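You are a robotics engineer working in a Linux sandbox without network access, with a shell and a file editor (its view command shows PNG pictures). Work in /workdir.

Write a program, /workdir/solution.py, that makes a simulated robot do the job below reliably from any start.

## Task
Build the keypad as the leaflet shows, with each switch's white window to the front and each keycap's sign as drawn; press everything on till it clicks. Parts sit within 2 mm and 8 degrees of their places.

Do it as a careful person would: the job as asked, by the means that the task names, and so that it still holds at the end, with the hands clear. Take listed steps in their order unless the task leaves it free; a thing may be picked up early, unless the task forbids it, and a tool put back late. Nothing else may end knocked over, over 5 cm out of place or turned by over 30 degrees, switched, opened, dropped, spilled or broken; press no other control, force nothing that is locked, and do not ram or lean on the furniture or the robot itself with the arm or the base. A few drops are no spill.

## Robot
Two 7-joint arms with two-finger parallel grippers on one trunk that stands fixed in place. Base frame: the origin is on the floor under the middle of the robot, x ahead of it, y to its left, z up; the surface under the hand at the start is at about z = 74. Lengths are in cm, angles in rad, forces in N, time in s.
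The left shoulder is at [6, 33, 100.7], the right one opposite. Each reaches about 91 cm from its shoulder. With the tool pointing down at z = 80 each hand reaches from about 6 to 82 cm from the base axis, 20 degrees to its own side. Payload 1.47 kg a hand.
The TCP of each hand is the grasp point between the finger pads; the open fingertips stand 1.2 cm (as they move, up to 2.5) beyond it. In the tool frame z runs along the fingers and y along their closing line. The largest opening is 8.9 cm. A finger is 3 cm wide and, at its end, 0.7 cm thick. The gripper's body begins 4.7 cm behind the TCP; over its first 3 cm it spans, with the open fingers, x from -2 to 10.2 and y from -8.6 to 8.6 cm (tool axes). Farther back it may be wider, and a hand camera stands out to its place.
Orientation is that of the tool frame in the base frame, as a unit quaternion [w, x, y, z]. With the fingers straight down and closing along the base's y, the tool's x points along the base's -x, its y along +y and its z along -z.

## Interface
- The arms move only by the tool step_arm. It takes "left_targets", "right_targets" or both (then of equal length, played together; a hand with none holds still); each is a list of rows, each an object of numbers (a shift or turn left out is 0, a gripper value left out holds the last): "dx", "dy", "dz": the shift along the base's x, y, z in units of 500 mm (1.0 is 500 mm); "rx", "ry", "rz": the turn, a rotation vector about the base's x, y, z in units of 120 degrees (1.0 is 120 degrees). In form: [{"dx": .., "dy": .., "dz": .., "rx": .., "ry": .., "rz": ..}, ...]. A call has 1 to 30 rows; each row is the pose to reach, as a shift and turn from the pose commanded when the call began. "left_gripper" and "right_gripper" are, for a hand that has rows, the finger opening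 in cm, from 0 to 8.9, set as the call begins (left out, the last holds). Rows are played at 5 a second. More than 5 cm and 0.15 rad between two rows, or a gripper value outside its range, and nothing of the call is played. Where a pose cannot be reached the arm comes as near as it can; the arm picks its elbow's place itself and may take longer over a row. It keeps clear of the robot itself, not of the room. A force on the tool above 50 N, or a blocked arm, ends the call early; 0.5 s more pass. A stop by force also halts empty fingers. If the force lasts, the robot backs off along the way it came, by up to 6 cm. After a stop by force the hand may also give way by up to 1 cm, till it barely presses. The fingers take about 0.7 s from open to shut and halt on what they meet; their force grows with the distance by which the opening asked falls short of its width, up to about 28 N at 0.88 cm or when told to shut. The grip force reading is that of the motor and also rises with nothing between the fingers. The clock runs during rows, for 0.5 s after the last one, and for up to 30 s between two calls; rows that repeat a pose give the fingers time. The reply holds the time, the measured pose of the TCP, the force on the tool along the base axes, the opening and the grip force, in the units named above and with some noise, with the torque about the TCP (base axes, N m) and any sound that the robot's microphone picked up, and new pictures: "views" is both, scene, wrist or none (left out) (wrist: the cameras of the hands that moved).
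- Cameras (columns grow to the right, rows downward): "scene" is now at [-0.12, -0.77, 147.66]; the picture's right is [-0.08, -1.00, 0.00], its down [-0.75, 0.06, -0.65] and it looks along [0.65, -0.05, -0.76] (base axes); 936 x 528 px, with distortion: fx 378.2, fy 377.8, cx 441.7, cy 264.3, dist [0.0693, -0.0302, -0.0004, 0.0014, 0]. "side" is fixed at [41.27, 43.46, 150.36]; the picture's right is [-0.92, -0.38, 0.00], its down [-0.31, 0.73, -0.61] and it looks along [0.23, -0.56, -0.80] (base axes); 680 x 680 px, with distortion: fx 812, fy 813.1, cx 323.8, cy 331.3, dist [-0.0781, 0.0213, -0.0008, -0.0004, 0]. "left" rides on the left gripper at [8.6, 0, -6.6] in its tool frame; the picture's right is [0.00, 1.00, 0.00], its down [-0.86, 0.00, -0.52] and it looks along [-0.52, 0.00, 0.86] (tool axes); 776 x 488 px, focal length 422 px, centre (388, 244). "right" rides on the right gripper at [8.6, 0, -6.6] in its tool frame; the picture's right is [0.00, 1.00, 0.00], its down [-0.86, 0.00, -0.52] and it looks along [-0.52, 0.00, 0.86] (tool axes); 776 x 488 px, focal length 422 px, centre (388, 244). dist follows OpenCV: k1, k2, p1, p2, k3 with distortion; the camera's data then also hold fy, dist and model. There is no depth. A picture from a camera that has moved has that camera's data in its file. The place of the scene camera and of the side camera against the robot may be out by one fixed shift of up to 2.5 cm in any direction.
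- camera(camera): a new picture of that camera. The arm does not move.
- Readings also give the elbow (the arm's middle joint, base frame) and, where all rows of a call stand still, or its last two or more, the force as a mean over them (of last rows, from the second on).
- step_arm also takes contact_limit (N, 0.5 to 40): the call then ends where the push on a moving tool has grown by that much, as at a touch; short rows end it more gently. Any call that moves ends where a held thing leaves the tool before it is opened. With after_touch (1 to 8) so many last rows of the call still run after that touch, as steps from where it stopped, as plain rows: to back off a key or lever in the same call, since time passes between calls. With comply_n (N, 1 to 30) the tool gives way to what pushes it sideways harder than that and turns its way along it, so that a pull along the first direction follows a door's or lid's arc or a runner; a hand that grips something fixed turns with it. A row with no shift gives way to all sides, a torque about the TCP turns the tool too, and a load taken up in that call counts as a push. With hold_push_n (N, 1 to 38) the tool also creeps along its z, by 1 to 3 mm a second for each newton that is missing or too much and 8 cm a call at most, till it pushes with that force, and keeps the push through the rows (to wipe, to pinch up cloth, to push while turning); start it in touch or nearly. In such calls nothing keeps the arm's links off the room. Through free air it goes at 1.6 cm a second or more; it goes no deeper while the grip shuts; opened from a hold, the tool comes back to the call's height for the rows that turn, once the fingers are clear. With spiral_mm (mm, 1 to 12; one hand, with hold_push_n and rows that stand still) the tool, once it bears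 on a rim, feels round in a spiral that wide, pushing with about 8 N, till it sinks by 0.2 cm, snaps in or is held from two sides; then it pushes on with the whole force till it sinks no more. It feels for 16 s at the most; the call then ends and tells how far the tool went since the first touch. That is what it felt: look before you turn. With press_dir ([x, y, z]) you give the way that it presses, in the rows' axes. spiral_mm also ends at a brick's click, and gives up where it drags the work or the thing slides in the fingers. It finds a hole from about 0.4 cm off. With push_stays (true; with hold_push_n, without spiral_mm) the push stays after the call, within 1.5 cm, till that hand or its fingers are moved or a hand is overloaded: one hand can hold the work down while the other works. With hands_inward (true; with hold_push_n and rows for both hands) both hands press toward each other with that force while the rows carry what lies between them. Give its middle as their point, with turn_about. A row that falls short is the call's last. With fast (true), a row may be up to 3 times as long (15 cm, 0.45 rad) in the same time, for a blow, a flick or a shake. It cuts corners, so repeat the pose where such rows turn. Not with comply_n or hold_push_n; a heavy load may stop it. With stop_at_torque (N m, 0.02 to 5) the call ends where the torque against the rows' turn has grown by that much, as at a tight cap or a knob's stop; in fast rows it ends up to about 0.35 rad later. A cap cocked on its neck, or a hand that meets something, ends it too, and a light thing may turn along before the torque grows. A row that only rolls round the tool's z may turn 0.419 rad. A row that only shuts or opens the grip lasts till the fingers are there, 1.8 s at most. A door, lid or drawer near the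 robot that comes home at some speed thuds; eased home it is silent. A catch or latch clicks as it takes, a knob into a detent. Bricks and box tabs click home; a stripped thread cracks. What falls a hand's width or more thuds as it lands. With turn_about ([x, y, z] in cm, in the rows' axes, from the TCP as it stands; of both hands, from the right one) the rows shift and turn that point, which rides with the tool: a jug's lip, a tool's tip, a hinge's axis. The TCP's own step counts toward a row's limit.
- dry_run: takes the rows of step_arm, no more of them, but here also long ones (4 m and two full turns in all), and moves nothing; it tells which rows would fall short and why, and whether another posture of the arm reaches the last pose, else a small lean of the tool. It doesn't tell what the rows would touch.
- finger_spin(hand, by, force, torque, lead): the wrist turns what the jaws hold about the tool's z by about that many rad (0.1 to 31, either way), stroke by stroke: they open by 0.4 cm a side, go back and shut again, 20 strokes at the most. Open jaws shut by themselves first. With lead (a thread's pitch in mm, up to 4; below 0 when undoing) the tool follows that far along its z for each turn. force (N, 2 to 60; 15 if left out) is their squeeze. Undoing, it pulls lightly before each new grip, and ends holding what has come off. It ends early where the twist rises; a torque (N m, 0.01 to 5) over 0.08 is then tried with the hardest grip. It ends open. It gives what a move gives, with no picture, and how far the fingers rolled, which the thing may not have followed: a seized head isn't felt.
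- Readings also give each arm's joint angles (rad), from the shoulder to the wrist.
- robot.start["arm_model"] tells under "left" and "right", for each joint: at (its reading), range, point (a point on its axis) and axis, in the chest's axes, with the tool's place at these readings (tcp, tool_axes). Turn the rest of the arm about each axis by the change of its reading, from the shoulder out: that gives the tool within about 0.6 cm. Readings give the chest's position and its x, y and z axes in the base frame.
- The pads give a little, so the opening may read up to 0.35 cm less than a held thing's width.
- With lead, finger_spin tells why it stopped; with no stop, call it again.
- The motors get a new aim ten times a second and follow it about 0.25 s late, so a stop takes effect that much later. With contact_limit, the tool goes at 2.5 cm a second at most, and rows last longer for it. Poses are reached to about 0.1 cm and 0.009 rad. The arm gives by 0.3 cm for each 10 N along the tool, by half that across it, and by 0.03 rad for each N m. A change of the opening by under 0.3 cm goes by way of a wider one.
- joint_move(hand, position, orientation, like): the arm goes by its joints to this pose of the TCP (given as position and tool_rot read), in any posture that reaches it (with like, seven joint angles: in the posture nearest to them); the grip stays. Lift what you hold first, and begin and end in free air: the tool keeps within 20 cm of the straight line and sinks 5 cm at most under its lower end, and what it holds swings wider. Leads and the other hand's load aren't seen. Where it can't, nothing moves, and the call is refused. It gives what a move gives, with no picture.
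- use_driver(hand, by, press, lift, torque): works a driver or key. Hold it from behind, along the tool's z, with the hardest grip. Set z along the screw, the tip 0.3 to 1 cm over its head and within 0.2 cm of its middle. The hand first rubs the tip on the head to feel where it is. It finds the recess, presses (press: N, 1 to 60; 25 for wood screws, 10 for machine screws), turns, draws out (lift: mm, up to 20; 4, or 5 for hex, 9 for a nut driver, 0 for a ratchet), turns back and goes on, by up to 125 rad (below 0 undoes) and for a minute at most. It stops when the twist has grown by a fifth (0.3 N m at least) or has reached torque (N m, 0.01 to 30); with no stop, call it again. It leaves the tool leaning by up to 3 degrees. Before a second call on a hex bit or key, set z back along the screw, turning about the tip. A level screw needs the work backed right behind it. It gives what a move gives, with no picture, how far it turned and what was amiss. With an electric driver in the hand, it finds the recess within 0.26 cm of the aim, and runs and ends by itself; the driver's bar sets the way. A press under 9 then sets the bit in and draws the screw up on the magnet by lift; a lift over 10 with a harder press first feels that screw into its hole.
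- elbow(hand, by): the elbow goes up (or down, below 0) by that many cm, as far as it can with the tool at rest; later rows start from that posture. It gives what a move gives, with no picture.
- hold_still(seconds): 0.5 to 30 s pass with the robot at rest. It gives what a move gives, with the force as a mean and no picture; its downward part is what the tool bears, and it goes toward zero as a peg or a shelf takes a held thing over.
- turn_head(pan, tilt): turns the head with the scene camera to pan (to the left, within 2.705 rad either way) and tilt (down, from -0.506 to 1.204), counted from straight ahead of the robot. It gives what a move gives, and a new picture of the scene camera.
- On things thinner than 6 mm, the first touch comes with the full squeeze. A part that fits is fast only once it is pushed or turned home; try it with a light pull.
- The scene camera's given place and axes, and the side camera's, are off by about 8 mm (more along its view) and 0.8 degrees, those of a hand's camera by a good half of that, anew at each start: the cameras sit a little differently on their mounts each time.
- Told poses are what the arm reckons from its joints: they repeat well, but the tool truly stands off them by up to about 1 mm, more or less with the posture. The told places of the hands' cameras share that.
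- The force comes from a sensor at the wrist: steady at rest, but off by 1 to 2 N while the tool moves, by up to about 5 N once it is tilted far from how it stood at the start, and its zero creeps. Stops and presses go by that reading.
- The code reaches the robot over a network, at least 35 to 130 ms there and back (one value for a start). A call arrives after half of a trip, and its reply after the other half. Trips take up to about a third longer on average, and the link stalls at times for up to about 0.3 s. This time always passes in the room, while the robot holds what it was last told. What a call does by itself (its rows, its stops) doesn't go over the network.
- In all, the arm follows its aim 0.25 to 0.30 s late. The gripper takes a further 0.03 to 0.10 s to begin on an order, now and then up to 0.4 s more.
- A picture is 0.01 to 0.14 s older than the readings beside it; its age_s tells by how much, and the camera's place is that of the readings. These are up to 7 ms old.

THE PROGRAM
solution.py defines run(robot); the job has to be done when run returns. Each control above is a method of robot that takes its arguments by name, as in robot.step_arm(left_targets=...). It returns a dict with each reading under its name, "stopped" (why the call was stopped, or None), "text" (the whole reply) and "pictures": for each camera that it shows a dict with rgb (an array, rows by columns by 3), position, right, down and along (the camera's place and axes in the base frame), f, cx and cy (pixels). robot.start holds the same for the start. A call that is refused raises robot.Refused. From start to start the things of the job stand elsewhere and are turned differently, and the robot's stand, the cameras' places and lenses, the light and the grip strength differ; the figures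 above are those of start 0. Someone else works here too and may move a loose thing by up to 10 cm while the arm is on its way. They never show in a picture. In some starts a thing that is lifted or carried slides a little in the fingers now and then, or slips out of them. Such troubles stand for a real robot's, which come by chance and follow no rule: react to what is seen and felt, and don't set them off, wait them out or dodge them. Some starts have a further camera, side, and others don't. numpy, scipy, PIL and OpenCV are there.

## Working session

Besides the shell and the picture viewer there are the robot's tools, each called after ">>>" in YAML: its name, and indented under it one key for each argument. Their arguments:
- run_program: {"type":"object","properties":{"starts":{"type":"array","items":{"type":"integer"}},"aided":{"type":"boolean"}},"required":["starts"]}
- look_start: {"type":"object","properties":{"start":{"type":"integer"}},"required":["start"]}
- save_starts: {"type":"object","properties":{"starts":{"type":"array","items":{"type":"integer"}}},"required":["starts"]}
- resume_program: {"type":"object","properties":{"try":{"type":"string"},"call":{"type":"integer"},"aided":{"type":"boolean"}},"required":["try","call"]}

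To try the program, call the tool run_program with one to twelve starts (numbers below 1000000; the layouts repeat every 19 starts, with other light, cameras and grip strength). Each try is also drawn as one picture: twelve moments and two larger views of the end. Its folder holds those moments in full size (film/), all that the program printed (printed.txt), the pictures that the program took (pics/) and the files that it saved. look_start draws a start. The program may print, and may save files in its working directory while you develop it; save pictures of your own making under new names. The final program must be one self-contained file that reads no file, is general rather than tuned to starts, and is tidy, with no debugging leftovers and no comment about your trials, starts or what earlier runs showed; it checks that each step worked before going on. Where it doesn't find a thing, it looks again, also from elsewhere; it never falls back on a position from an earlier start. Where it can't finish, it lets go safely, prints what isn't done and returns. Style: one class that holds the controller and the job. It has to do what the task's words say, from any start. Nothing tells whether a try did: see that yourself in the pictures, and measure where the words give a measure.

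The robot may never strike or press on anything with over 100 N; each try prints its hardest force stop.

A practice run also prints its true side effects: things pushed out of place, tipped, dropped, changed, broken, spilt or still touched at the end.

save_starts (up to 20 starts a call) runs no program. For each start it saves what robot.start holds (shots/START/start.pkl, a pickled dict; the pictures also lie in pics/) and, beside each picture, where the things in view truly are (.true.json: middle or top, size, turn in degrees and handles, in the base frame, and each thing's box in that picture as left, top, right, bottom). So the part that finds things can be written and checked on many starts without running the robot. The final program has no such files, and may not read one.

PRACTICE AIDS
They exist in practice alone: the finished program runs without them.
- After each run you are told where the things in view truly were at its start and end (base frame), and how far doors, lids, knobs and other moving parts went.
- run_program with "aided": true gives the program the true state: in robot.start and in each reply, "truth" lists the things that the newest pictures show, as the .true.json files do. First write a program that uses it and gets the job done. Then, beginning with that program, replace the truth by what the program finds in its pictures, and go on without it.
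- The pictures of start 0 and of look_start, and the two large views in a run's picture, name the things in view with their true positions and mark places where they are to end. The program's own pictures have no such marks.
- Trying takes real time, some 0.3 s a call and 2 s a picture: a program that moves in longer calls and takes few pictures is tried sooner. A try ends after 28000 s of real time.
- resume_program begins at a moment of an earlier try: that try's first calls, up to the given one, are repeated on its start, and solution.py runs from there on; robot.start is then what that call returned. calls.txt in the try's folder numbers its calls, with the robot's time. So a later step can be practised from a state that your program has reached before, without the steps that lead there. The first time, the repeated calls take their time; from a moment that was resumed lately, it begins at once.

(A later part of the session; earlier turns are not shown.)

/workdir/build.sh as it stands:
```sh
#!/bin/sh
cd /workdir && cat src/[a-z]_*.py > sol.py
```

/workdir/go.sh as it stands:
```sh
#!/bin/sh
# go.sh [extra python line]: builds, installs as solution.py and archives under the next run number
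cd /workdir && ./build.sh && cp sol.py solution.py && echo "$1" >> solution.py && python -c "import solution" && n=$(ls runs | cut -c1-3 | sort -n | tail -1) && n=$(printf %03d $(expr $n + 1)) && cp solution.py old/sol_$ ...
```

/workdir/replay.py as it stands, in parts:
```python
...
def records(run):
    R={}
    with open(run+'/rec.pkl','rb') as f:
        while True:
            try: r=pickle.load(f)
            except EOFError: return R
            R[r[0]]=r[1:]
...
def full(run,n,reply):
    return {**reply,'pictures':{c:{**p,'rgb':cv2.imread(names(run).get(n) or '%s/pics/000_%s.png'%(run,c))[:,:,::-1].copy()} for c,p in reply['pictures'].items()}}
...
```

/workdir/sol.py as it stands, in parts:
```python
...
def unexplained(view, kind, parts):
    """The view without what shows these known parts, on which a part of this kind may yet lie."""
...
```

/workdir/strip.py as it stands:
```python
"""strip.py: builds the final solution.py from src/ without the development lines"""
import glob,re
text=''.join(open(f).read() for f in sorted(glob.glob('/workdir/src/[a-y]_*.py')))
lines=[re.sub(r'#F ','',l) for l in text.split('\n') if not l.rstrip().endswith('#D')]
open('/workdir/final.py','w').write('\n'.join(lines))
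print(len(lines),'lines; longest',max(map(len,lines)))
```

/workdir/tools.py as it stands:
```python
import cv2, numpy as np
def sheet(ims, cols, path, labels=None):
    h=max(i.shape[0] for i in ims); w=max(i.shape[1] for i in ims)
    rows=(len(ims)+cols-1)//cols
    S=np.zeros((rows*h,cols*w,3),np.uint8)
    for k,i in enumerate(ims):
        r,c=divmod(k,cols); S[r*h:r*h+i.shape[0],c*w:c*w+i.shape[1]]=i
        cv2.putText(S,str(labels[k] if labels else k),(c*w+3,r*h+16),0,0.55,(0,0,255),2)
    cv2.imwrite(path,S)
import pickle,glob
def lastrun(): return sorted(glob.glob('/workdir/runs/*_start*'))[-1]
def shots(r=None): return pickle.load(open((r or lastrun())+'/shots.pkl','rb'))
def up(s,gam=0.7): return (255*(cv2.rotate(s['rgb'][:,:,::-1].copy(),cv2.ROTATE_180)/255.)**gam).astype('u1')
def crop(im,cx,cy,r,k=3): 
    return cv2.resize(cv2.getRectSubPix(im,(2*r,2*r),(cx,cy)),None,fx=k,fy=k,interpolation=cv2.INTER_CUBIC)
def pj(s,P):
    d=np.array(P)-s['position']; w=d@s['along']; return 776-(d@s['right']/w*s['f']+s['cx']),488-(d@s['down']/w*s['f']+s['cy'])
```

```bash
cd /workdir && cp final.py solution.py; grep -v "press \|NOTE heard\|follow\|settle\|eased\|let go" runs/025_start74/log.txt | cut -c1-190
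```

```text
   0  600.8 ==== seat 16 cpu 3.89
   3  606.4    noticed white keycap 0.62 0 [57.48 -4.01 77.47 -1.14 1.24 -1.32]
   9  619.1    examined white keycap 0.81 3 [58.08 -4.02 77.42] was [58.00 -4.06 77.50] tilt 139.79
   9  619.1 shove right white keycap [57.74 -4.01 77.82] [-0.00 -6.10 0.00] [0.00 0.17 -0.98] [58.05 -1.62 80.55]
  15  660.6    noticed white keycap 0.78 0 [58.13 -4.32 77.61 -0.004 3.13 0.024]
  21  673.3    examined white keycap 0.85 3 [58.16 -4.30 77.01] was [58.14 -4.31 77.08] tilt 179.69
  21  673.3 shove right white keycap [58.16 -4.30 77.54] [-0.00 -6.10 0.00] [0.00 0.50 -0.87] [58.16 -2.88 79.83]
  27  717.5    noticed white keycap 0.90 0 [58.20 -11.02 75.62 -0.069 -2.30 -2.14]
  33  729.4    examined white keycap 0.81 3 [58.21 -10.48 75.70] was [58.21 -10.49 75.58] tilt 92.55
  33  729.4 plan white keycap left cost 10.16 from [58.20 -11.01 75.73] 92.55 to [51.03 -13.57 75.85] 90.00 leans 2.56 0.00 own 0.93
  37  766.9    seen 0.90 [-0.07 -0.01 -0.02 0.001 0.000 -0.007]
  41  772.0    gripped 1.77 [0.80 0.70 0.00] [-0.04 -0.03 0.07 0.000 -0.001 0.005]
  45  776.9    in hand 0.94 [0.01 0.01 0.07 -0.004 0.013 0.001] w 1.77
  62  799.3    examined white keycap 0.88 3 [51.55 -13.19 75.67] was [51.40 -13.20 75.85] tilt 93.29
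  62  799.3 plan white keycap left cost 7.41 from [51.17 -13.57 75.70] 93.29 to [51.16 -13.20 75.05] 26.57 leans 25.29 41.43 own 1.13
  66  834.3    seen 0.89 [-0.09 0.10 -0.01 -0.001 0.000 -0.002]
  70  839.2    gripped 1.80 [0.60 0.60 0.20] [0.06 0.02 -0.02 -0.000 0.002 -0.004]
  74  844.6    in hand 0.86 [-0.05 -0.00 -0.00 0.022 -0.015 0.001] w 1.80
  90  866.2    examined white keycap 0.88 3 [51.23 -13.23 75.30] was [51.40 -13.20 75.53] tilt 0.35
  90  866.2 plan white keycap left cost 1.18 from [51.23 -13.23 74.77] 0.35 to [55.98 1.87 77.07] 0.00 leans 0.35 0.00 own 0.87
  94  889.0    seen 0.86 [-0.13 0.04 -0.02 -0.000 0.000 0.005]
  98  894.3    gripped 1.77 [0.50 0.30 -0.20] [0.01 -0.04 -0.01 0.002 0.000 0.003]
 103  906.2    in hand 0.99 [-0.00 0.00 0.02 0.009 0.016 -0.001] w 1.77
 111  913.7 ==== seat 17 cpu 139.87
 111  913.7 plan knob right cost 0.51 from [49.25 -6.16 74.67] 0.04 to [59.85 -7.67 76.47] 0.00 leans 0.04 0.00 own 0.42
 115  927.6    seen 0.70 [0.06 -0.02 0.00 -0.001 -0.000 -0.000]
 119  931.9    gripped 2.18 [0.40 0.50 -0.20] [0.00 -0.02 -0.05 0.001 0.003 -0.000]
 121  935.6 FORCED DROP knob [56.54 -7.14 79.40]
 123  938.0 TROUBLE the part slipped out of the fingers
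 128  943.1    noticed knob 0.73 0 [57.97 -7.95 77.52 -1.42 0.49 -0.54]
 134  955.2    examined knob 0.69 3 [58.43 -7.36 77.55] was [58.42 -7.37 77.59] tilt 88.31
 134  955.2 plan knob right cost 10.75 from [57.94 -7.91 77.53] 88.31 to [51.92 -13.72 75.75] 90.00 leans 19.26 15.00 own 1.25
 136  977.4    seen 0.65 [0.03 -0.03 -0.01 -0.003 0.002 -0.000]
 140  982.6    gripped 2.18 [0.30 0.70 0.10] [0.01 0.03 -0.02 0.003 0.003 -0.004]
 144  988.7    in hand 0.73 [-0.01 0.01 0.04 0.004 0.002 0.002] w 2.18
 160 1007.5    examined knob 0.62 3 [51.33 -13.49 75.77] was [51.40 -13.20 75.75] tilt 84.40
 160 1007.5 plan knob right cost 0.51 from [72.23 -27.03 74.66] 0.09 to [59.97 -7.73 76.72] 0.00 leans 0.09 0.00 own 0.42
 163 1026.2    seen 0.66 [0.03 -0.04 -0.00 0.003 0.003 0.000]
 167 1031.2    gripped 2.11 [0.30 1.00 0.10] [0.05 -0.01 -0.01 -0.000 -0.003 -0.002]
 171 1036.3    in hand 0.84 [-0.02 0.00 -0.00 0.022 0.024 0.000] w 2.11
 182 1046.4 ==== seat 18 cpu 179.04
 182 1046.4 plan knob right cost 5.64 from [51.82 -14.03 75.70] 84.40 to [51.63 -13.43 75.15] 26.57 leans 16.48 41.43 own 0.40
 184 1056.2    seen 0.61 [-0.09 0.10 0.03 -0.001 -0.001 -0.000]
 188 1060.5    gripped 2.18 [0.10 0.80 0.20] [-0.01 -0.02 0.01 0.000 -0.004 0.008]
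 192 1065.8    in hand 0.85 [-0.05 -0.00 0.00 -0.001 -0.006 0.000] w 2.18
 208 1085.7    examined knob 0.75 3 [51.78 -13.57 75.54] was [51.40 -13.20 75.80] tilt 0.84
 208 1085.7 plan knob left cost 0.38 from [51.77 -13.57 74.81] 0.84 to [55.91 -7.75 76.72] 0.00 leans 0.84 0.00 own 0.28
 212 1108.0    seen 0.70 [-0.12 0.06 -0.03 -0.000 0.002 -0.000]
 216 1113.1    gripped 2.18 [-0.20 0.50 0.70] [0.05 0.01 0.04 0.002 -0.004 -0.007]
 220 1118.8    in hand 0.78 [-0.03 -0.01 0.01 -0.012 0.032 0.000] w 2.18
 233 1134.2    seat shows screen 0.85 [0.01 0.05 0.01]
 233 1134.2    seat shows red keycap 0.97 [0.00 0.02 0.01]
 233 1134.2    seat shows purple keycap 0.96 [0.01 0.01 0.00]
 233 1134.2    seat shows green keycap 0.97 [0.01 0.02 0.01]
 233 1134.2    seat shows blue keycap 0.95 [0.01 -0.00 0.01]
 233 1134.2    seat shows pink keycap 0.84 [0.01 -0.04 0.00]
 233 1134.2    seat shows orange keycap 0.92 [0.01 -0.06 0.01]
 233 1134.2    seat shows yellow keycap 0.99 [0.01 -0.04 0.00]
 233 1134.2    seat shows white keycap 0.93 [0.00 0.00 0.01]
 233 1134.2    seat shows knob 0.97 [0.00 0.03 0.01]
 233 1134.2    seat shows knob 0.81 [0.00 0.03 0.01]
 234 1137.7 ==== end 19 cpu 200.23
```

```bash
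cd /workdir
./go.sh 'DEV.patience=650; DEV.drops=[int(k) for k in [_rng.integers(3,8),_rng.integers(8,13),*_rng.choice([13,14,15,16],2,replace=False),_rng.integers(17,19)]]'
```

```text
next run 026
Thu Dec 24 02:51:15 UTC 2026
```

>>> run_program:
  starts: [83,84,85,86,87,88,89,90]

```text
start 83: the program ran to its end; ended at 1197 s after 702 calls; force stops 0; side effects: none; picture: runs/026_start83/film.png
truly, at the start (base frame, cm): key switch middle [61.7, 18.5, 75.8], turned -90.0 degrees; key switch middle [61.7, 15.3, 75.8], turned 0.0 degrees; key switch middle [61.7, 12.1, 75.8], turned -90.0 degrees; key switch middle [61.7, 8.9, 75.8], turned -90.0 degrees; key switch middle [55.7, 18.5, 75.8], turned -180.0 degrees; key switch middle [55.7, 15.3, 75.8], turned -90.0 degrees; key switch middle [55.7, 12.1, 75.8], turned 0.0 degrees; key switch middle [55.7, 8.9, 75.8], turned -90.0 degrees; blue screen middle [52.8, 19.9, 75.3], turned 84.0 degrees; blue keycap middle [57.7, -23.2, 75.2], turned -86.0 degrees; green keycap middle [52.7, -23.2, 75.2], turned -98.0 degrees; purple keycap middle [62.7, -19.0, 75.2], turned -10.0 degrees; red keycap middle [52.7, -14.8, 75.2], turned -80.0 degrees; white keycap middle [57.7, -14.8, 75.2], turned -95.0 degrees; yellow keycap middle [62.7, -14.8, 75.2], turned -174.0 degrees; orange keycap middle [52.7, -19.0, 75.2], turned -83.0 degrees
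truly, at the end (base frame, cm): key switch middle [59.9, -0.3, 76.5], turned -90.0 degrees; key switch middle [59.9, 1.8, 76.5], turned -90.0 degrees; key switch middle [59.9, -2.4, 76.5], turned -90.0 degrees; key switch middle [55.9, -0.3, 76.5], turned -90.0 degrees; key switch middle [55.9, -2.4, 76.5], turned -90.0 degrees; key switch middle [55.9, -4.5, 76.5], turned -90.0 degrees; key switch middle [55.9, 1.8, 76.5], turned -90.0 degrees; key switch middle [59.9, -4.5, 76.5], turned -90.0 degrees; blue screen middle [63.8, -1.4, 76.6], turned -90.0 degrees; blue keycap middle [59.9, 1.8, 77.5], turned -90.0 degrees; green keycap middle [59.9, -0.3, 77.5], turned -90.0 degrees; purple keycap middle [59.9, -2.4, 77.5], turned -90.0 degrees; red keycap middle [59.9, -4.5, 77.5], turned -90.0 degrees; white keycap middle [55.9, 1.8, 77.5], turned -90.0 degrees; yellow keycap middle [55.9, -0.3, 77.5], turned -90.0 degrees; orange keycap middle [55.9, -2.4, 77.5], turned -89.0 degrees
the part slipped out of the fingers; looking again
the part slipped out of the fingers; looking again
the part slipped out of the fingers; looking again
the part slipped out of the fingers; looking again
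the part slipped out of the fingers; looking again
The keypad is built.

start 84: the program ran to its end; ended at 852 s after 343 calls; force stops 0; side effects: none; picture: runs/026_start84/film.png
truly, at the start (base frame, cm): key switch middle [61.7, 18.5, 75.8], turned -90.0 degrees; key switch middle [61.7, 15.3, 75.8], turned 0.0 degrees; key switch middle [61.7, 12.1, 75.8], turned -90.0 degrees; key switch middle [61.7, 8.9, 75.8], turned -90.0 degrees; key switch middle [55.7, 18.5, 75.8], turned -180.0 degrees; key switch middle [55.7, 15.3, 75.8], turned -90.0 degrees; key switch middle [55.7, 12.1, 75.8], turned 0.0 degrees; key switch middle [55.7, 8.9, 75.8], turned -90.0 degrees; blue screen middle [68.4, -13.5, 75.3], turned 87.0 degrees; blue keycap middle [57.7, -23.2, 75.2], turned -86.0 degrees; green keycap middle [52.7, -23.2, 75.2], turned -98.0 degrees; purple keycap middle [62.7, -19.0, 75.2], turned -10.0 degrees; red keycap middle [52.7, -14.8, 75.2], turned -80.0 degrees; white keycap middle [57.7, -14.8, 75.2], turned -95.0 degrees; yellow keycap middle [61.3, -12.9, 75.2], turned -19.0 degrees; orange keycap middle [52.7, -19.0, 75.2], turned -83.0 degrees
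truly, at the end (base frame, cm): key switch middle [59.9, -0.3, 76.5], turned -90.0 degrees; key switch middle [59.9, 1.8, 76.5], turned -90.0 degrees; key switch middle [55.9, -2.4, 76.8], turned 149.0 degrees; key switch middle [59.9, -4.5, 76.5], turned -90.0 degrees; key switch middle [55.7, 18.5, 75.8], turned -180.0 degrees; key switch middle [59.9, -2.4, 76.5], turned -89.0 degrees; key switch middle [55.9, 1.8, 76.5], turned -90.0 degrees; key switch middle [55.7, 8.9, 75.8], turned -90.0 degrees; blue screen middle [68.4, -13.5, 75.3], turned 87.0 degrees; blue keycap middle [57.7, -23.2, 75.2], turned -86.0 degrees; green keycap middle [52.7, -23.2, 75.2], turned -98.0 degrees; purple keycap middle [62.7, -19.0, 75.2], turned -10.0 degrees; red keycap middle [52.7, -14.8, 75.2], turned -80.0 degrees; white keycap middle [57.7, -14.8, 75.2], turned -95.0 degrees; yellow keycap middle [61.3, -12.9, 75.2], turned -19.0 degrees; orange keycap middle [52.7, -19.0, 75.2], turned -83.0 degrees
the part slipped out of the fingers; looking again

start 85: the program ran to its end; ended at 1352 s after 779 calls; force stops 0; side effects: none; picture: runs/026_start85/film.png
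truly, at the start (base frame, cm): key switch middle [66.7, 18.5, 75.8], turned -90.0 degrees; key switch middle [66.7, 15.3, 75.8], turned 0.0 degrees; key switch middle [66.7, 12.1, 75.8], turned -90.0 degrees; key switch middle [66.7, 8.9, 75.8], turned -90.0 degrees; key switch middle [60.7, 18.5, 75.8], turned -180.0 degrees; key switch middle [60.7, 15.3, 75.8], turned -90.0 degrees; key switch middle [60.7, 12.1, 75.8], turned 0.0 degrees; key switch middle [60.7, 8.9, 75.8], turned -90.0 degrees; blue screen middle [73.1, -17.0, 75.3], turned 19.0 degrees; blue keycap middle [62.7, -23.2, 75.2], turned -86.0 degrees; green keycap middle [56.9, -24.9, 75.2], turned 153.0 degrees; purple keycap middle [67.7, -19.0, 75.2], turned -10.0 degrees; red keycap middle [57.7, -14.8, 75.2], turned -80.0 degrees; white keycap middle [62.7, -14.8, 75.2], turned -95.0 degrees; yellow keycap middle [67.7, -14.8, 75.2], turned -174.0 degrees; orange keycap middle [57.7, -19.0, 75.2], turned -83.0 degrees
truly, at the end (base frame, cm): key switch middle [64.8, -0.2, 76.5], turned -90.0 degrees; key switch middle [64.8, -4.4, 76.5], turned -90.0 degrees; key switch middle [64.8, -2.3, 76.5], turned -90.0 degrees; key switch middle [60.8, -2.3, 76.5], turned -89.0 degrees; key switch middle [60.8, -0.2, 76.5], turned -90.0 degrees; key switch middle [60.8, -4.4, 76.5], turned -90.0 degrees; key switch middle [64.8, 1.9, 76.5], turned -90.0 degrees; key switch middle [60.8, 1.9, 76.5], turned -90.0 degrees; blue screen middle [68.7, -1.3, 76.6], turned -90.0 degrees; blue keycap middle [64.8, 1.9, 77.5], turned -90.0 degrees; green keycap middle [64.8, -0.2, 77.5], turned -90.0 degrees; purple keycap middle [64.8, -2.3, 77.5], turned -90.0 degrees; red keycap middle [64.8, -4.4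, 77.5], turned -90.0 degrees; white keycap middle [60.8, 1.9, 77.5], turned -90.0 degrees; yellow keycap middle [60.8, -0.2, 77.5], turned -90.0 degrees; orange keycap middle [60.8, -2.3, 77.5], turned -90.0 degrees
the part slipped out of the fingers; looking again
the part slipped out of the fingers; looking again
the part slipped out of the fingers; looking again
the part slipped out of the fingers; looking again
the part slipped out of the fingers; looking again
the part slipped out of the fingers; looking again
The keypad is built.

start 86: the program ran to its end; ended at 1404 s after 534 calls; force stops 0; side effects: none; picture: runs/026_start86/film.png
truly, at the start (base frame, cm): key switch middle [66.7, 18.5, 75.8], turned -90.0 degrees; key switch middle [66.7, 15.3, 75.8], turned 0.0 degrees; key switch middle [66.7, 12.1, 75.8], turned -90.0 degrees; key switch middle [66.7, 8.9, 75.8], turned -90.0 degrees; key switch middle [60.7, 18.5, 75.8], turned -180.0 degrees; key switch middle [60.7, 15.3, 75.8], turned -90.0 degrees; key switch middle [60.7, 12.1, 75.8], turned 0.0 degrees; key switch middle [60.7, 8.9, 75.8], turned -90.0 degrees; blue screen middle [67.9, 26.3, 75.0], turned -61.0 degrees; blue keycap middle [62.7, -23.2, 75.2], turned -86.0 degrees; green keycap middle [58.9, -22.3, 75.2], turned -96.0 degrees; purple keycap middle [67.7, -19.0, 75.2], turned -10.0 degrees; red keycap middle [59.4, -14.2, 75.2], turned 139.0 degrees; white keycap middle [63.7, -13.1, 75.2], turned 29.0 degrees; yellow keycap middle [67.7, -14.8, 75.2], turned -174.0 degrees; orange keycap middle [57.7, -19.0, 75.2], turned -83.0 degrees
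truly, at the end (base frame, cm): key switch middle [64.9, -0.3, 76.5], turned -90.0 degrees; key switch middle [64.9, 1.8, 76.5], turned -90.0 degrees; key switch middle [65.3, 0.8, 77.8], turned -99.0 degrees; key switch middle [60.9, -0.3, 76.5], turned -90.0 degrees; key switch middle [60.9, -2.4, 76.5], turned -90.0 degrees; key switch middle [64.9, -4.5, 76.5], turned -90.0 degrees; key switch middle [60.9, 1.8, 76.5], turned -90.0 degrees; key switch middle [64.9, -2.4, 76.5], turned -90.0 degrees; blue screen middle [67.9, 26.3, 75.0], turned -61.0 degrees; blue keycap middle [62.7, -23.2, 75.2], turned -86.0 degrees; green keycap middle [58.9, -22.3, 75.2], turned -96.0 degrees; purple keycap middle [67.7, -19.0, 75.2], turned -10.0 degrees; red keycap middle [59.4, -14.2, 75.2], turned 139.0 degrees; white keycap middle [63.7, -13.1, 75.2], turned 29.0 degrees; yellow keycap middle [67.7, -14.8, 75.2], turned -174.0 degrees; orange keycap middle [57.7, -19.0, 75.2], turned -83.0 degrees
the part slipped out of the fingers; looking again
no switch is to be seen; mapping the bench again
no switch is to be seen; mapping the bench again

start 87: the program ran to its end; ended at 1007 s after 502 calls; force stops 0; side effects: none; picture: runs/026_start87/film.png
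truly, at the start (base frame, cm): key switch middle [71.7, 13.5, 75.8], turned -90.0 degrees; key switch middle [71.7, 10.3, 75.8], turned 0.0 degrees; key switch middle [71.7, 7.1, 75.8], turned -90.0 degrees; key switch middle [71.7, 3.9, 75.8], turned -90.0 degrees; key switch middle [65.7, 13.5, 75.8], turned -180.0 degrees; key switch middle [65.7, 10.3, 75.8], turned -90.0 degrees; key switch middle [65.7, 7.1, 75.8], turned 0.0 degrees; key switch middle [65.7, 3.9, 75.8], turned -90.0 degrees; blue screen middle [74.8, 19.4, 75.6], turned -34.0 degrees; blue keycap middle [67.7, -28.2, 75.2], turned -86.0 degrees; green keycap middle [63.3, -29.7, 75.2], turned 62.0 degrees; purple keycap middle [72.7, -24.0, 75.2], turned -10.0 degrees; red keycap middle [62.7, -19.8, 75.2], turned -80.0 degrees; white keycap middle [67.7, -19.8, 75.2], turned -95.0 degrees; yellow keycap middle [72.7, -19.8, 75.2], turned -174.0 degrees; orange keycap middle [63.6, -24.3, 75.2], turned -23.0 degrees
truly, at the end (base frame, cm): key switch middle [65.9, -5.3, 76.5], turned -90.0 degrees; key switch middle [65.9, -3.2, 76.5], turned -90.0 degrees; key switch middle [65.9, -7.4, 76.5], turned -90.0 degrees; key switch middle [65.8, -9.4, 76.8], turned -174.0 degrees; key switch middle [69.9, -9.5, 76.5], turned -89.0 degrees; key switch middle [69.9, -7.4, 76.5], turned -90.0 degrees; key switch middle [69.9, -5.3, 76.5], turned -91.0 degrees; key switch middle [69.9, -3.2, 76.5], turned -90.0 degrees; blue screen middle [74.8, 19.4, 75.6], turned -32.0 degrees; blue keycap middle [67.7, -28.2, 75.2], turned -86.0 degrees; green keycap middle [63.3, -29.7, 75.2], turned 62.0 degrees; purple keycap middle [72.7, -24.0, 75.2], turned -10.0 degrees; red keycap middle [62.7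, -19.8, 75.2], turned -80.0 degrees; white keycap middle [67.7, -19.8, 75.2], turned -95.0 degrees; yellow keycap middle [72.7, -19.8, 75.2], turned -174.0 degrees; orange keycap middle [63.6, -24.3, 75.2], turned -23.0 degrees
the switch cannot be put in with this hold; looking again
the part slipped out of the fingers; looking again

start 88: the program ran to its end; ended at 1360 s after 772 calls; force stops 0; side effects: none; picture: runs/026_start88/film.png
truly, at the start (base frame, cm): key switch middle [71.7, 23.5, 75.8], turned -90.0 degrees; key switch middle [71.7, 20.3, 75.8], turned 0.0 degrees; key switch middle [71.7, 17.1, 75.8], turned -90.0 degrees; key switch middle [71.7, 13.9, 75.8], turned -90.0 degrees; key switch middle [65.7, 23.5, 75.8], turned -180.0 degrees; key switch middle [65.7, 20.3, 75.8], turned -90.0 degrees; key switch middle [65.7, 17.1, 75.8], turned 0.0 degrees; key switch middle [65.7, 13.9, 75.8], turned -90.0 degrees; blue screen middle [63.9, 28.5, 75.4], turned 144.0 degrees; blue keycap middle [67.7, -18.2, 75.2], turned -86.0 degrees; green keycap middle [62.7, -18.2, 75.2], turned -98.0 degrees; purple keycap middle [72.7, -14.0, 75.2], turned -10.0 degrees; red keycap middle [62.7, -9.8, 75.2], turned -80.0 degrees; white keycap middle [67.7, -9.8, 75.2], turned -95.0 degrees; yellow keycap middle [72.7, -9.8, 75.2], turned -174.0 degrees; orange keycap middle [62.7, -14.0, 75.2], turned -83.0 degrees
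truly, at the end (base frame, cm): key switch middle [69.9, 2.7, 76.5], turned -90.0 degrees; key switch middle [69.9, 0.6, 76.5], turned -90.0 degrees; key switch middle [69.9, 6.9, 76.5], turned -90.0 degrees; key switch middle [69.9, 4.8, 76.5], turned -90.0 degrees; key switch middle [65.9, 2.7, 76.5], turned -90.0 degrees; key switch middle [65.9, 0.6, 76.5], turned -90.0 degrees; key switch middle [65.9, 4.8, 76.5], turned -91.0 degrees; key switch middle [65.9, 6.9, 76.5], turned -90.0 degrees; blue screen middle [73.8, 3.7, 76.6], turned -90.0 degrees; blue keycap middle [69.9, 6.9, 77.5], turned -90.0 degrees; green keycap middle [69.9, 4.8, 77.5], turned -90.0 degrees; purple keycap middle [69.9, 2.7, 77.5], turned -90.0 degrees; red keycap middle [69.9, 0.6, 77.5], turned -90.0 degrees; white keycap middle [65.9, 6.9, 77.5], turned -90.0 degrees; yellow keycap middle [65.9, 4.8, 77.5], turned -90.0 degrees; orange keycap middle [65.9, 2.7, 77.5], turned -90.0 degrees
the part slipped out of the fingers; looking again
the part slipped out of the fingers; looking again
the part slipped out of the fingers; looking again
the part slipped out of the fingers; looking again
the part slipped out of the fingers; looking again
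The keypad is built.

start 89: the program ran to its end; ended at 1695 s after 961 calls; force stops 0; side effects: none; picture: runs/026_start89/film.png
truly, at the start (base frame, cm): key switch middle [61.7, 18.5, 75.8], turned -90.0 degrees; key switch middle [61.7, 15.3, 75.8], turned 0.0 degrees; key switch middle [61.7, 12.1, 75.8], turned -90.0 degrees; key switch middle [61.7, 8.9, 75.8], turned -90.0 degrees; key switch middle [55.7, 18.5, 75.8], turned -180.0 degrees; key switch middle [55.7, 15.3, 75.8], turned -90.0 degrees; key switch middle [55.7, 12.1, 75.8], turned 0.0 degrees; key switch middle [55.7, 8.9, 75.8], turned -90.0 degrees; blue screen middle [73.6, 4.4, 75.3], turned 19.0 degrees; blue keycap middle [57.7, -23.2, 75.2], turned -86.0 degrees; green keycap middle [52.7, -23.2, 75.2], turned -98.0 degrees; purple keycap middle [61.2, -19.1, 75.2], turned 170.0 degrees; red keycap middle [53.7, -13.0, 75.2], turned -176.0 degrees; white keycap middle [57.7, -14.8, 75.2], turned -95.0 degrees; yellow keycap middle [62.7, -14.8, 75.2], turned -174.0 degrees; orange keycap middle [52.7, -19.0, 75.2], turned -83.0 degrees
truly, at the end (base frame, cm): key switch middle [59.9, -0.3, 76.5], turned -90.0 degrees; key switch middle [59.9, 1.8, 76.5], turned -89.0 degrees; key switch middle [55.9, -0.3, 76.5], turned -90.0 degrees; key switch middle [55.9, -2.4, 76.5], turned -90.0 degrees; key switch middle [55.9, -4.5, 76.5], turned -89.0 degrees; key switch middle [59.9, -4.5, 76.5], turned -90.0 degrees; key switch middle [55.9, 1.8, 76.5], turned -90.0 degrees; key switch middle [59.9, -2.4, 76.5], turned -90.0 degrees; blue screen middle [63.8, -1.3, 76.6], turned -90.0 degrees; blue keycap middle [59.9, 1.8, 77.5], turned -90.0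 degrees; green keycap middle [59.9, -0.3, 77.5], turned -90.0 degrees; purple keycap middle [59.9, -2.4, 77.5], turned -90.0 degrees; red keycap middle [59.9, -4.5, 77.5], turned -90.0 degrees; white keycap middle [55.9, 1.8, 77.5], turned -90.0 degrees; yellow keycap middle [55.9, -0.3, 77.5], turned -90.0 degrees; orange keycap middle [55.9, -2.4, 77.5], turned -90.0 degrees
the part slipped out of the fingers; looking again
the part slipped out of the fingers; looking again
the part slipped out of the fingers; looking again
the part slipped out of the fingers; looking again
the yellow keycap would not go in; looking again
the part slipped out of the fingers; looking again
The keypad is built.

start 90: the program ran to its end; ended at 1073 s after 639 calls; force stops 0; side effects: none; picture: runs/026_start90/film.png
truly, at the start (base frame, cm): key switch middle [61.7, 18.5, 75.8], turned -90.0 degrees; key switch middle [61.7, 15.3, 75.8], turned 0.0 degrees; key switch middle [61.7, 12.1, 75.8], turned -90.0 degrees; key switch middle [61.7, 8.9, 75.8], turned -90.0 degrees; key switch middle [55.7, 18.5, 75.8], turned -180.0 degrees; key switch middle [55.7, 15.3, 75.8], turned -90.0 degrees; key switch middle [55.7, 12.1, 75.8], turned 0.0 degrees; key switch middle [55.7, 8.9, 75.8], turned -90.0 degrees; blue screen middle [45.6, -3.1, 74.8], turned -13.0 degrees; blue keycap middle [57.7, -23.2, 75.2], turned -86.0 degrees; green keycap middle [52.7, -23.2, 75.2], turned -98.0 degrees; purple keycap middle [62.7, -19.0, 75.2], turned -10.0 degrees; red keycap middle [50.8, -13.9, 75.2], turned -175.0 degrees; white keycap middle [56.8, -14.5, 75.2], turned -38.0 degrees; yellow keycap middle [62.7, -14.8, 75.2], turned -174.0 degrees;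 orange keycap middle [52.7, -19.0, 75.2], turned -83.0 degrees
truly, at the end (base frame, cm): key switch middle [59.8, -0.3, 76.5], turned -90.0 degrees; key switch middle [59.8, 1.8, 76.5], turned -90.0 degrees; key switch middle [59.8, -2.4, 76.5], turned -90.0 degrees; key switch middle [55.8, 1.8, 76.5], turned -90.0 degrees; key switch middle [55.9, -4.5, 76.5], turned -90.0 degrees; key switch middle [55.8, -0.3, 76.5], turned -89.0 degrees; key switch middle [55.8, -2.4, 76.5], turned -90.0 degrees; key switch middle [59.9, -4.5, 76.5], turned -90.0 degrees; blue screen middle [63.7, -1.3, 76.6], turned -90.0 degrees; blue keycap middle [59.8, 1.8, 77.5], turned -90.0 degrees; green keycap middle [59.8, -0.3, 77.5], turned -90.0 degrees; purple keycap middle [59.8, -2.4, 77.5], turned -90.0 degrees; red keycap middle [59.9, -4.5, 77.5], turned -90.0 degrees; white keycap middle [55.8, 1.8, 77.5], turned -90.0 degrees; yellow keycap middle [55.8, -0.3, 77.5], turned -90.0 degrees; orange keycap middle [55.8, -2.4, 77.5], turned -89.0 degrees
the part slipped out of the fingers; looking again
the part slipped out of the fingers; looking again
the part slipped out of the fingers; looking again
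the part slipped out of the fingers; looking again
the part slipped out of the fingers; looking again
the part slipped out of the fingers; looking again
The keypad is built.
```

```bash
cd /workdir && cp final.py solution.py
for s in 84 86 87; do echo "=== $s"; sed -n '/FORCED DROP/,$p' runs/026_start$s/log.txt | grep -v "press \|NOTE heard\|follow\|eased\|let go" | cut -c1-170 | head -48; done
```

```text
=== 84
 134  199.4 FORCED DROP switch [56.54 0.93 79.27]
 136  201.8 TROUBLE the part slipped out of the fingers
 144  217.8    noticed switch 0.50 0 [55.95 -2.58 77.15 -1.65 -1.18 -1.08]
 150  233.2    examined switch 0.62 3 [55.86 -2.48 76.86] was [55.97 -2.48 77.12] tilt 107.90
 150  233.2 shove right switch [55.79 -2.56 76.90] [-6.10 0.00 0.00] [0.17 0.00 -0.98] [58.33 -2.53 80.06]
 153  261.4       settle [-0.01 0.00 -0.01 0.004 0.000 0.002]
 154  263.0       NOTE stopped in row 5 (right hand): the force on the tool changed by as much as was asked; the commanded pose now lies on the row's line, as far along a
 157  266.0    noticed switch 0.62 0 [55.55 -2.45 77.35 -2.40 -1.95 -0.15]
 163  281.1    examined switch 0.61 3 [55.86 -2.48 76.92] was [55.56 -2.44 77.24] tilt 109.50
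 163  281.1 shove right switch [55.80 -2.56 76.95] [-6.10 0.00 0.00] [0.17 0.00 -0.98] [58.33 -2.52 80.10]
 166  308.2       settle [-0.07 0.07 -0.05 -0.002 0.000 -0.000]
 167  309.9       NOTE stopped in row 6 (right hand): the force on the tool changed by as much as was asked; the commanded pose now lies on the row's line, as far along a
 170  312.9    noticed switch 0.58 0 [55.60 -2.47 77.24 -1.84 1.74 -0.52]
 176  329.4    examined switch 0.62 3 [55.86 -2.49 76.92] was [55.67 -2.46 77.15] tilt 110.36
 176  329.4 shove right switch [55.80 -2.57 76.96] [-6.10 0.00 0.00] [0.17 0.00 -0.98] [58.33 -2.53 80.11]
 179  360.0       settle [0.03 -0.02 -0.03 -0.004 0.002 -0.000]
 180  361.8       NOTE stopped in row 6 (right hand): the force on the tool changed by as much as was asked; the commanded pose now lies on the row's line, as far along a
 183  364.9    noticed switch 0.60 0 [55.59 -2.46 77.32 1.91 1.64 0.77]
 189  380.1    examined switch 0.62 3 [55.88 -2.49 76.91] was [55.66 -2.46 77.24] tilt 109.12
 189  380.1 shove right switch [55.81 -2.57 76.95] [-6.10 0.00 0.00] [0.17 0.00 -0.98] [58.34 -2.53 80.10]
 192  405.2       settle [-0.03 0.04 0.03 -0.002 -0.004 -0.000]
 193  406.9       NOTE stopped in row 6 (right hand): the force on the tool changed by as much as was asked; the commanded pose now lies on the row's line, as far along a
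 196  409.9    noticed switch 0.60 0 [55.55 -2.46 77.35 -2.38 -1.93 -0.10]
 202  423.8    examined switch 0.59 3 [55.87 -2.48 76.95] was [55.55 -2.45 77.24] tilt 110.69
 202  423.8 shove right switch [55.80 -2.56 76.99] [-6.10 0.00 0.00] [0.17 0.00 -0.98] [58.33 -2.52 80.13]
 205  447.1       settle [0.00 0.05 0.05 -0.002 -0.008 0.004]
 206  449.0       NOTE stopped in row 6 (right hand): the force on the tool changed by as much as was asked; the commanded pose now lies on the row's line, as far along a
 209  451.9    noticed switch 0.65 0 [55.57 -2.50 77.33 -2.83 0.12 -1.02]
 215  465.6    examined switch 0.64 3 [55.87 -2.48 76.93] was [55.65 -2.49 77.25] tilt 110.53
 215  465.6 shove right switch [55.80 -2.56 76.97] [-6.10 0.00 0.00] [0.17 0.00 -0.98] [58.34 -2.52 80.11]
 218  487.4       settle [0.05 0.07 -0.08 -0.002 0.000 -0.004]
 219  488.2       settle [-0.05 -0.04 0.05 -0.002 0.000 -0.004]
 220  490.0       NOTE stopped in row 6 (right hand): the force on the tool changed by as much as was asked; the commanded pose now lies on the row's line, as far along a
 223  493.0    noticed switch 0.60 0 [55.55 -2.45 77.30 -2.37 -1.95 -0.14]
 244  515.8 fixture 0.89 [58.75 13.77 75.71 0.000 0.000 0.002]
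 244  515.8 fixture 0.94 [69.28 16.08 75.59 0.000 0.000 0.007]
 244  515.8    noticed switch 0.89 1 [55.75 18.58 75.71 -0.000 -0.000 -1.56]
 244  515.8    noticed switch 0.85 1 [55.79 8.97 75.71 0.000 0.000 0.016]
 244  515.8    noticed switch 0.69 0 [55.71 -2.61 77.40 2.33 -2.10 -0.16]
 251  555.0    examined switch 0.62 3 [55.85 -2.48 76.91] was [55.70 -2.61 77.29] tilt 108.52
 251  555.0 shove right switch [55.80 -2.57 76.94] [-6.10 0.00 0.00] [0.17 0.00 -0.98] [58.32 -2.54 80.10]
 254  577.3       settle [0.06 -0.05 -0.05 0.004 0.002 0.002]
 255  579.1       NOTE stopped in row 6 (right hand): the force on the tool changed by as much as was asked; the commanded pose now lies on the row's line, as far along a
 258  582.1    noticed switch 0.54 0 [55.55 -2.46 77.07 -1.65 -0.98 -1.28]
 264  596.9    examined switch 0.65 3 [55.87 -2.49 76.92] was [55.58 -2.36 77.05] tilt 102.19
 264  596.9 shove right switch [55.81 -2.58 76.95] [-6.10 0.00 0.00] [0.17 0.00 -0.98] [58.34 -2.55 80.13]
 267  619.8       settle [-0.03 -0.01 -0.13 0.002 0.002 0.002]
 268  620.6       settle [-0.03 -0.03 0.02 0.002 0.002 0.002]
=== 86
 156  216.8 FORCED DROP switch [62.05 0.42 79.32]
 158  219.0 TROUBLE the part slipped out of the fingers
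 165  232.7    noticed switch 0.42 0 [65.67 0.77 77.08 -0.96 1.89 -1.45]
 171  248.8    examined switch 0.23 3 [66.41 0.33 76.98] was [65.75 0.71 77.05] tilt 152.16
 177  277.9    noticed switch 0.33 0 [53.99 -30.45 75.47 1.21 2.41 0.91]
 183  294.6    examined switch 0.26 3 [54.05 -31.06 75.10] was [54.05 -30.41 75.39] tilt 173.89
 187  324.2    noticed switch 0.37 0 [64.90 -7.70 77.59 -0.76 -2.72 1.23]
 194  343.9    examined switch 0.04 3 [65.34 -7.98 76.61] was [64.87 -7.77 77.51] tilt 25.66
 201  382.0    noticed switch 0.35 0 [72.94 -30.64 76.13 2.26 2.17 -0.12]
 207  395.1    examined switch 0.03 3 [71.12 -31.04 75.25] was [72.94 -30.65 76.02] tilt 41.98
 211  419.0    noticed switch 0.35 0 [67.13 37.94 74.87 -1.74 0.60 -0.41]
 217  431.1    examined switch 0.03 3 [67.27 37.90 75.79] was [67.19 38.03 74.84] tilt 50.37
 224  460.2    noticed switch 0.35 0 [55.84 43.82 74.87 -0.79 2.41 0.30]
 230  474.6    examined switch 0.02 3 [54.88 42.81 75.83] was [55.89 43.86 74.78] tilt 25.18
 239  512.9    noticed switch 0.39 0 [57.04 32.21 74.99 -1.91 1.65 0.75]
 245  527.2    examined switch 0.00 3 [57.04 32.28 74.91] was [57.04 32.28 74.91] tilt 103.34
 249  545.6    noticed switch 0.41 0 [68.74 3.01 77.31 1.78 1.74 0.56]
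 253  558.0       NOTE left hand out of reach, approached as far as the arm can: row 6 (row 6: joint 1 at its end (1 is at the shoulder); short by 0.1 cm and 0.122 rad)
 254  558.9       NOTE left hand out of reach, approached as far as the arm can: row 1 (row 1: joint 1 at its end (1 is at the shoulder); short by 2.0 cm and 0.0 rad)
 260  572.6    examined switch 0.25 3 [69.84 2.95 76.46] was [68.81 3.00 77.22] tilt 98.22
 275  627.3 plan switch left cost 1.66 from [60.74 18.55 75.72] 0.02 to [60.83 -2.45 76.37] 0.00 leans 0.02 0.00 own 0.87
 277  633.5    seen 0.90 [-0.01 -0.01 0.00 -0.001 -0.000 -0.006]
 279  636.0       settle [0.02 -0.01 -0.04 -0.005 -0.005 -0.003]
 281  638.0    gripped 1.40 [0.20 0.30 0.10] [-0.00 0.01 -0.05 -0.005 -0.005 -0.003]
 285  644.1    in hand 0.87 [-0.04 -0.01 -0.02 0.012 -0.001 -0.001] w 1.40
 294  652.2 ==== seat 7 cpu 251.24
 310  703.1    noticed switch 0.35 0 [56.03 -30.65 75.56 -2.14 -1.23 0.56]
 316  717.1    examined switch 0.25 3 [54.22 -30.88 75.12] was [55.96 -30.62 75.47] tilt 166.66
 329  769.7    noticed switch 0.35 0 [60.14 -7.24 78.41 1.85 -0.15 -0.36]
 335  783.8    examined switch 0.04 3 [60.76 -8.21 76.90] was [60.11 -7.34 78.38] tilt 80.72
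 340  812.9    noticed switch 0.40 0 [85.01 29.79 75.04 2.04 2.34 0.037]
 346  827.8    examined switch 0.28 3 [86.98 29.04 75.72] was [85.02 29.79 74.93] tilt 165.50
 350  855.4    noticed switch 0.38 0 [68.98 -8.26 77.07 -0.028 1.78 0.055]
 356  872.1    examined switch 0.22 3 [70.04 -9.66 75.22] was [69.09 -8.26 77.05] tilt 135.97
 370  925.8 BIG TROUBLE no switch is to be seen
 392  952.6 fixture 0.93 [63.72 13.72 75.71 0.000 0.000 0.001]
 392  952.6 fixture 0.95 [74.26 16.03 75.58 0.000 0.000 -0.001]
 392  952.6    noticed switch 0.45 0 [55.01 44.06 74.75 0.29 2.26 1.82]
 399  987.2    examined switch 0.00 3 [55.04 44.16 74.72] was [55.04 44.16 74.72] tilt 103.34
 403 1004.7    noticed switch 0.35 0 [65.48 0.73 77.07 -1.07 1.88 -1.47]
 410 1023.5    examined switch 0.28 3 [66.13 0.11 76.74] was [65.57 0.67 77.04] tilt 156.07
 414 1047.1    noticed switch 0.34 0 [54.06 -30.45 75.47 -2.20 -1.15 0.36]
 420 1063.8    examined switch 0.27 3 [53.93 -30.62 74.75] was [54.01 -30.40 75.39] tilt 139.94
 424 1087.7    noticed switch 0.36 0 [65.03 -7.83 77.40 0.75 2.77 -1.27]
 431 1104.0    examined switch 0.04 3 [64.92 -8.20 76.97] was [65.01 -7.91 77.33] tilt 88.86
 438 1136.7    noticed switch 0.35 0 [72.44 -30.62 76.09 2.28 2.09 -0.17]
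 444 1148.7    examined switch 0.27 3 [72.58 -31.04 75.34] was [72.43 -30.63 75.99] tilt 162.90
 454 1186.1    noticed switch 0.34 0 [65.47 24.83 75.89 0.40 1.80 -0.094]
=== 87
 277  339.6 FORCED DROP switch [67.95 -4.53 79.35]
 279  341.9 TROUBLE the part slipped out of the fingers
 285  351.3    noticed switch 0.54 0 [68.16 -7.69 77.23 -2.59 0.96 0.94]
 291  366.6    examined switch 0.52 3 [68.17 -7.54 77.18] was [68.11 -7.65 77.14] tilt 141.22
 291  366.6 shove right switch [68.21 -7.59 77.26] [-1.80 -3.12 0.00] [0.09 0.15 -0.98] [69.32 -5.55 80.27]
 293  390.9       settle [0.02 0.03 -0.01 -0.003 -0.001 -0.002]
 294  392.7       NOTE stopped in row 6 (right hand): the force on the tool changed by as much as was asked; the commanded pose now lies on the row's line, as far along a
 297  398.1    noticed switch 0.41 0 [67.18 -8.84 77.13 -1.54 0.045 -0.065]
 303  411.7    examined switch 0.61 3 [67.16 -8.83 77.16] was [67.19 -8.73 77.13] tilt 102.11
 303  411.7 plan switch right cost 18.50 from [67.14 -8.94 77.18] 102.11 to [60.70 0.79 75.45] 74.36 leans 32.90 60.64 own 1.53
 305  431.5    seen 0.63 [0.01 0.06 0.00 -0.000 -0.000 0.015]
 305  431.5    replan [0.01 0.06 0.00 -0.000 -0.000 0.015] -0.06
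 305  431.5 shove right switch [67.16 -8.87 77.18] [-7.82 -2.10 0.00] [0.17 0.04 -0.98] [69.46 -8.19 80.11]
 307  439.5       settle [0.07 -0.03 -0.07 -0.001 0.001 -0.000]
 308  441.8       NOTE stopped in row 9 (right hand): the force on the tool changed by as much as was asked; the commanded pose now lies on the row's line, as far along a
 312  449.0    noticed switch 0.69 0 [65.76 -9.55 77.06 0.18 -1.88 -2.14]
 318  462.5    examined switch 0.75 3 [65.92 -9.46 76.75] was [65.73 -9.44 77.08] tilt 80.57
 318  462.5 shove right switch [65.95 -9.56 76.73] [-6.15 3.55 0.00] [0.15 -0.09 -0.98] [68.11 -10.71 79.94]
 321  485.9       settle [-0.04 -0.03 0.04 0.001 -0.002 -0.000]
 322  487.5       NOTE stopped in row 5 (right hand): the force on the tool changed by as much as was asked; the commanded pose now lies on the row's line, as far along a
 325  490.5    noticed switch 0.70 0 [65.70 -9.44 77.12 -0.97 -1.21 -1.29]
 331  504.3    examined switch 0.74 3 [65.90 -9.40 76.76] was [65.68 -9.33 77.14] tilt 84.79
 331  504.3 shove right switch [65.91 -9.50 76.75] [-6.15 3.55 0.00] [0.15 -0.09 -0.98] [68.04 -10.64 79.96]
 334  529.6       settle [-0.04 -0.09 -0.00 -0.003 -0.001 -0.001]
 335  530.4       settle [-0.01 0.02 0.03 -0.003 -0.001 -0.001]
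 336  532.0       NOTE stopped in row 5 (right hand): the force on the tool changed by as much as was asked; the commanded pose now lies on the row's line, as far along a
 339  535.0    noticed switch 0.67 0 [65.70 -9.39 77.06 -1.09 -1.25 -1.27]
 345  549.2    examined switch 0.73 3 [65.91 -9.32 76.71] was [65.69 -9.28 77.07] tilt 85.25
 345  549.2 shove right switch [65.90 -9.43 76.70] [-6.15 3.55 0.00] [0.15 -0.09 -0.98] [68.06 -10.58 79.91]
 348  573.9       settle [0.02 0.01 -0.01 -0.002 0.003 0.002]
 349  575.5       NOTE stopped in row 5 (right hand): the force on the tool changed by as much as was asked; the commanded pose now lies on the row's line, as far along a
 352  578.5    noticed switch 0.68 0 [65.68 -9.37 77.10 -1.06 -1.16 -1.24]
 373  601.7 fixture 0.92 [68.65 8.74 75.76 -0.000 -0.000 -3.14]
 373  601.7 fixture 0.92 [79.20 11.05 75.61 0.000 0.000 0.003]
 373  601.7    noticed switch 0.67 0 [65.60 -9.16 77.07 -1.13 -1.03 -1.41]
 380  635.1    examined switch 0.72 3 [65.90 -9.33 76.74] was [65.61 -9.05 77.10] tilt 84.97
 380  635.1 shove right switch [65.90 -9.44 76.73] [-6.15 3.55 0.00] [0.15 -0.09 -0.98] [68.04 -10.58 79.94]
 383  658.8       settle [0.08 0.02 -0.08 0.001 -0.000 -0.002]
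 384  659.5       settle [0.06 0.01 -0.06 0.001 -0.000 -0.002]
 385  661.1       NOTE stopped in row 5 (right hand): the force on the tool changed by as much as was asked; the commanded pose now lies on the row's line, as far along a
 388  664.1    noticed switch 0.69 0 [65.74 -9.41 77.08 -1.08 -1.27 -1.24]
 394  677.4    examined switch 0.72 3 [65.91 -9.33 76.73] was [65.73 -9.30 77.09] tilt 85.17
 394  677.4 shove right switch [65.91 -9.44 76.72] [-6.15 3.55 0.00] [0.15 -0.09 -0.98] [68.06 -10.59 79.93]
 397  702.7       settle [0.05 0.01 -0.06 -0.002 0.003 -0.003]
 398  704.3       NOTE stopped in row 5 (right hand): the force on the tool changed by as much as was asked; the commanded pose now lies on the row's line, as far along a
 401  707.4    noticed switch 0.68 0 [65.43 -9.25 77.11 -0.99 -0.89 -1.43]
 407  722.5    examined switch 0.73 3 [65.88 -9.33 76.78] was [65.44 -9.15 77.15] tilt 84.15
 407  722.5 shove right switch [65.88 -9.44 76.77] [-6.15 3.55 0.00] [0.15 -0.09 -0.98] [68.02 -10.58 79.98]
```

```bash
cd /workdir && cat > t_see.py <<'EOF'
"""t_see.py out run:n,n,n:x,y,z ... crops around a point"""
import sys,replay,numpy as np,cv2
from tools import sheet
ims=[];labs=[]
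for spec in sys.argv[2:]:
    run,ns,at=spec.split(':'); run='runs/'+run; at=np.array(eval(at)); R=replay.records(run)
    for n in eval(ns+','):
        p=list(replay.full(run,n,R[n][2])['pictures'].values())[0]; d=at-p['position']; w=d@p['along']
        c=(d@p['right']/w*p['f']+p['cx'],d@p['down']/w*p['f']+p['cy']); r=int(3*p['f']/w)
        im=cv2.resize(cv2.getRectSubPix(p['rgb'][:,:,::-1].copy(),(2*r,2*r),c),(420,420),interpolation=cv2.INTER_CUBIC)
        ims.append((255*(cv2.rotate(im,cv2.ROTATE_180)/255.)**0.6).astype('u1')); labs.append('%s %d'%(run[-7:],n))
sheet(ims,3,'v/'+sys.argv[1],labs)
EOF
python t_see.py see.png 026_start84:146,148,150:55.86,-2.48,76.9 026_start86:167,169,171:65.3,0.8,77.6 026_start87:314,316,318:65.9,-9.4,76.8
```

```text
(no output)
```

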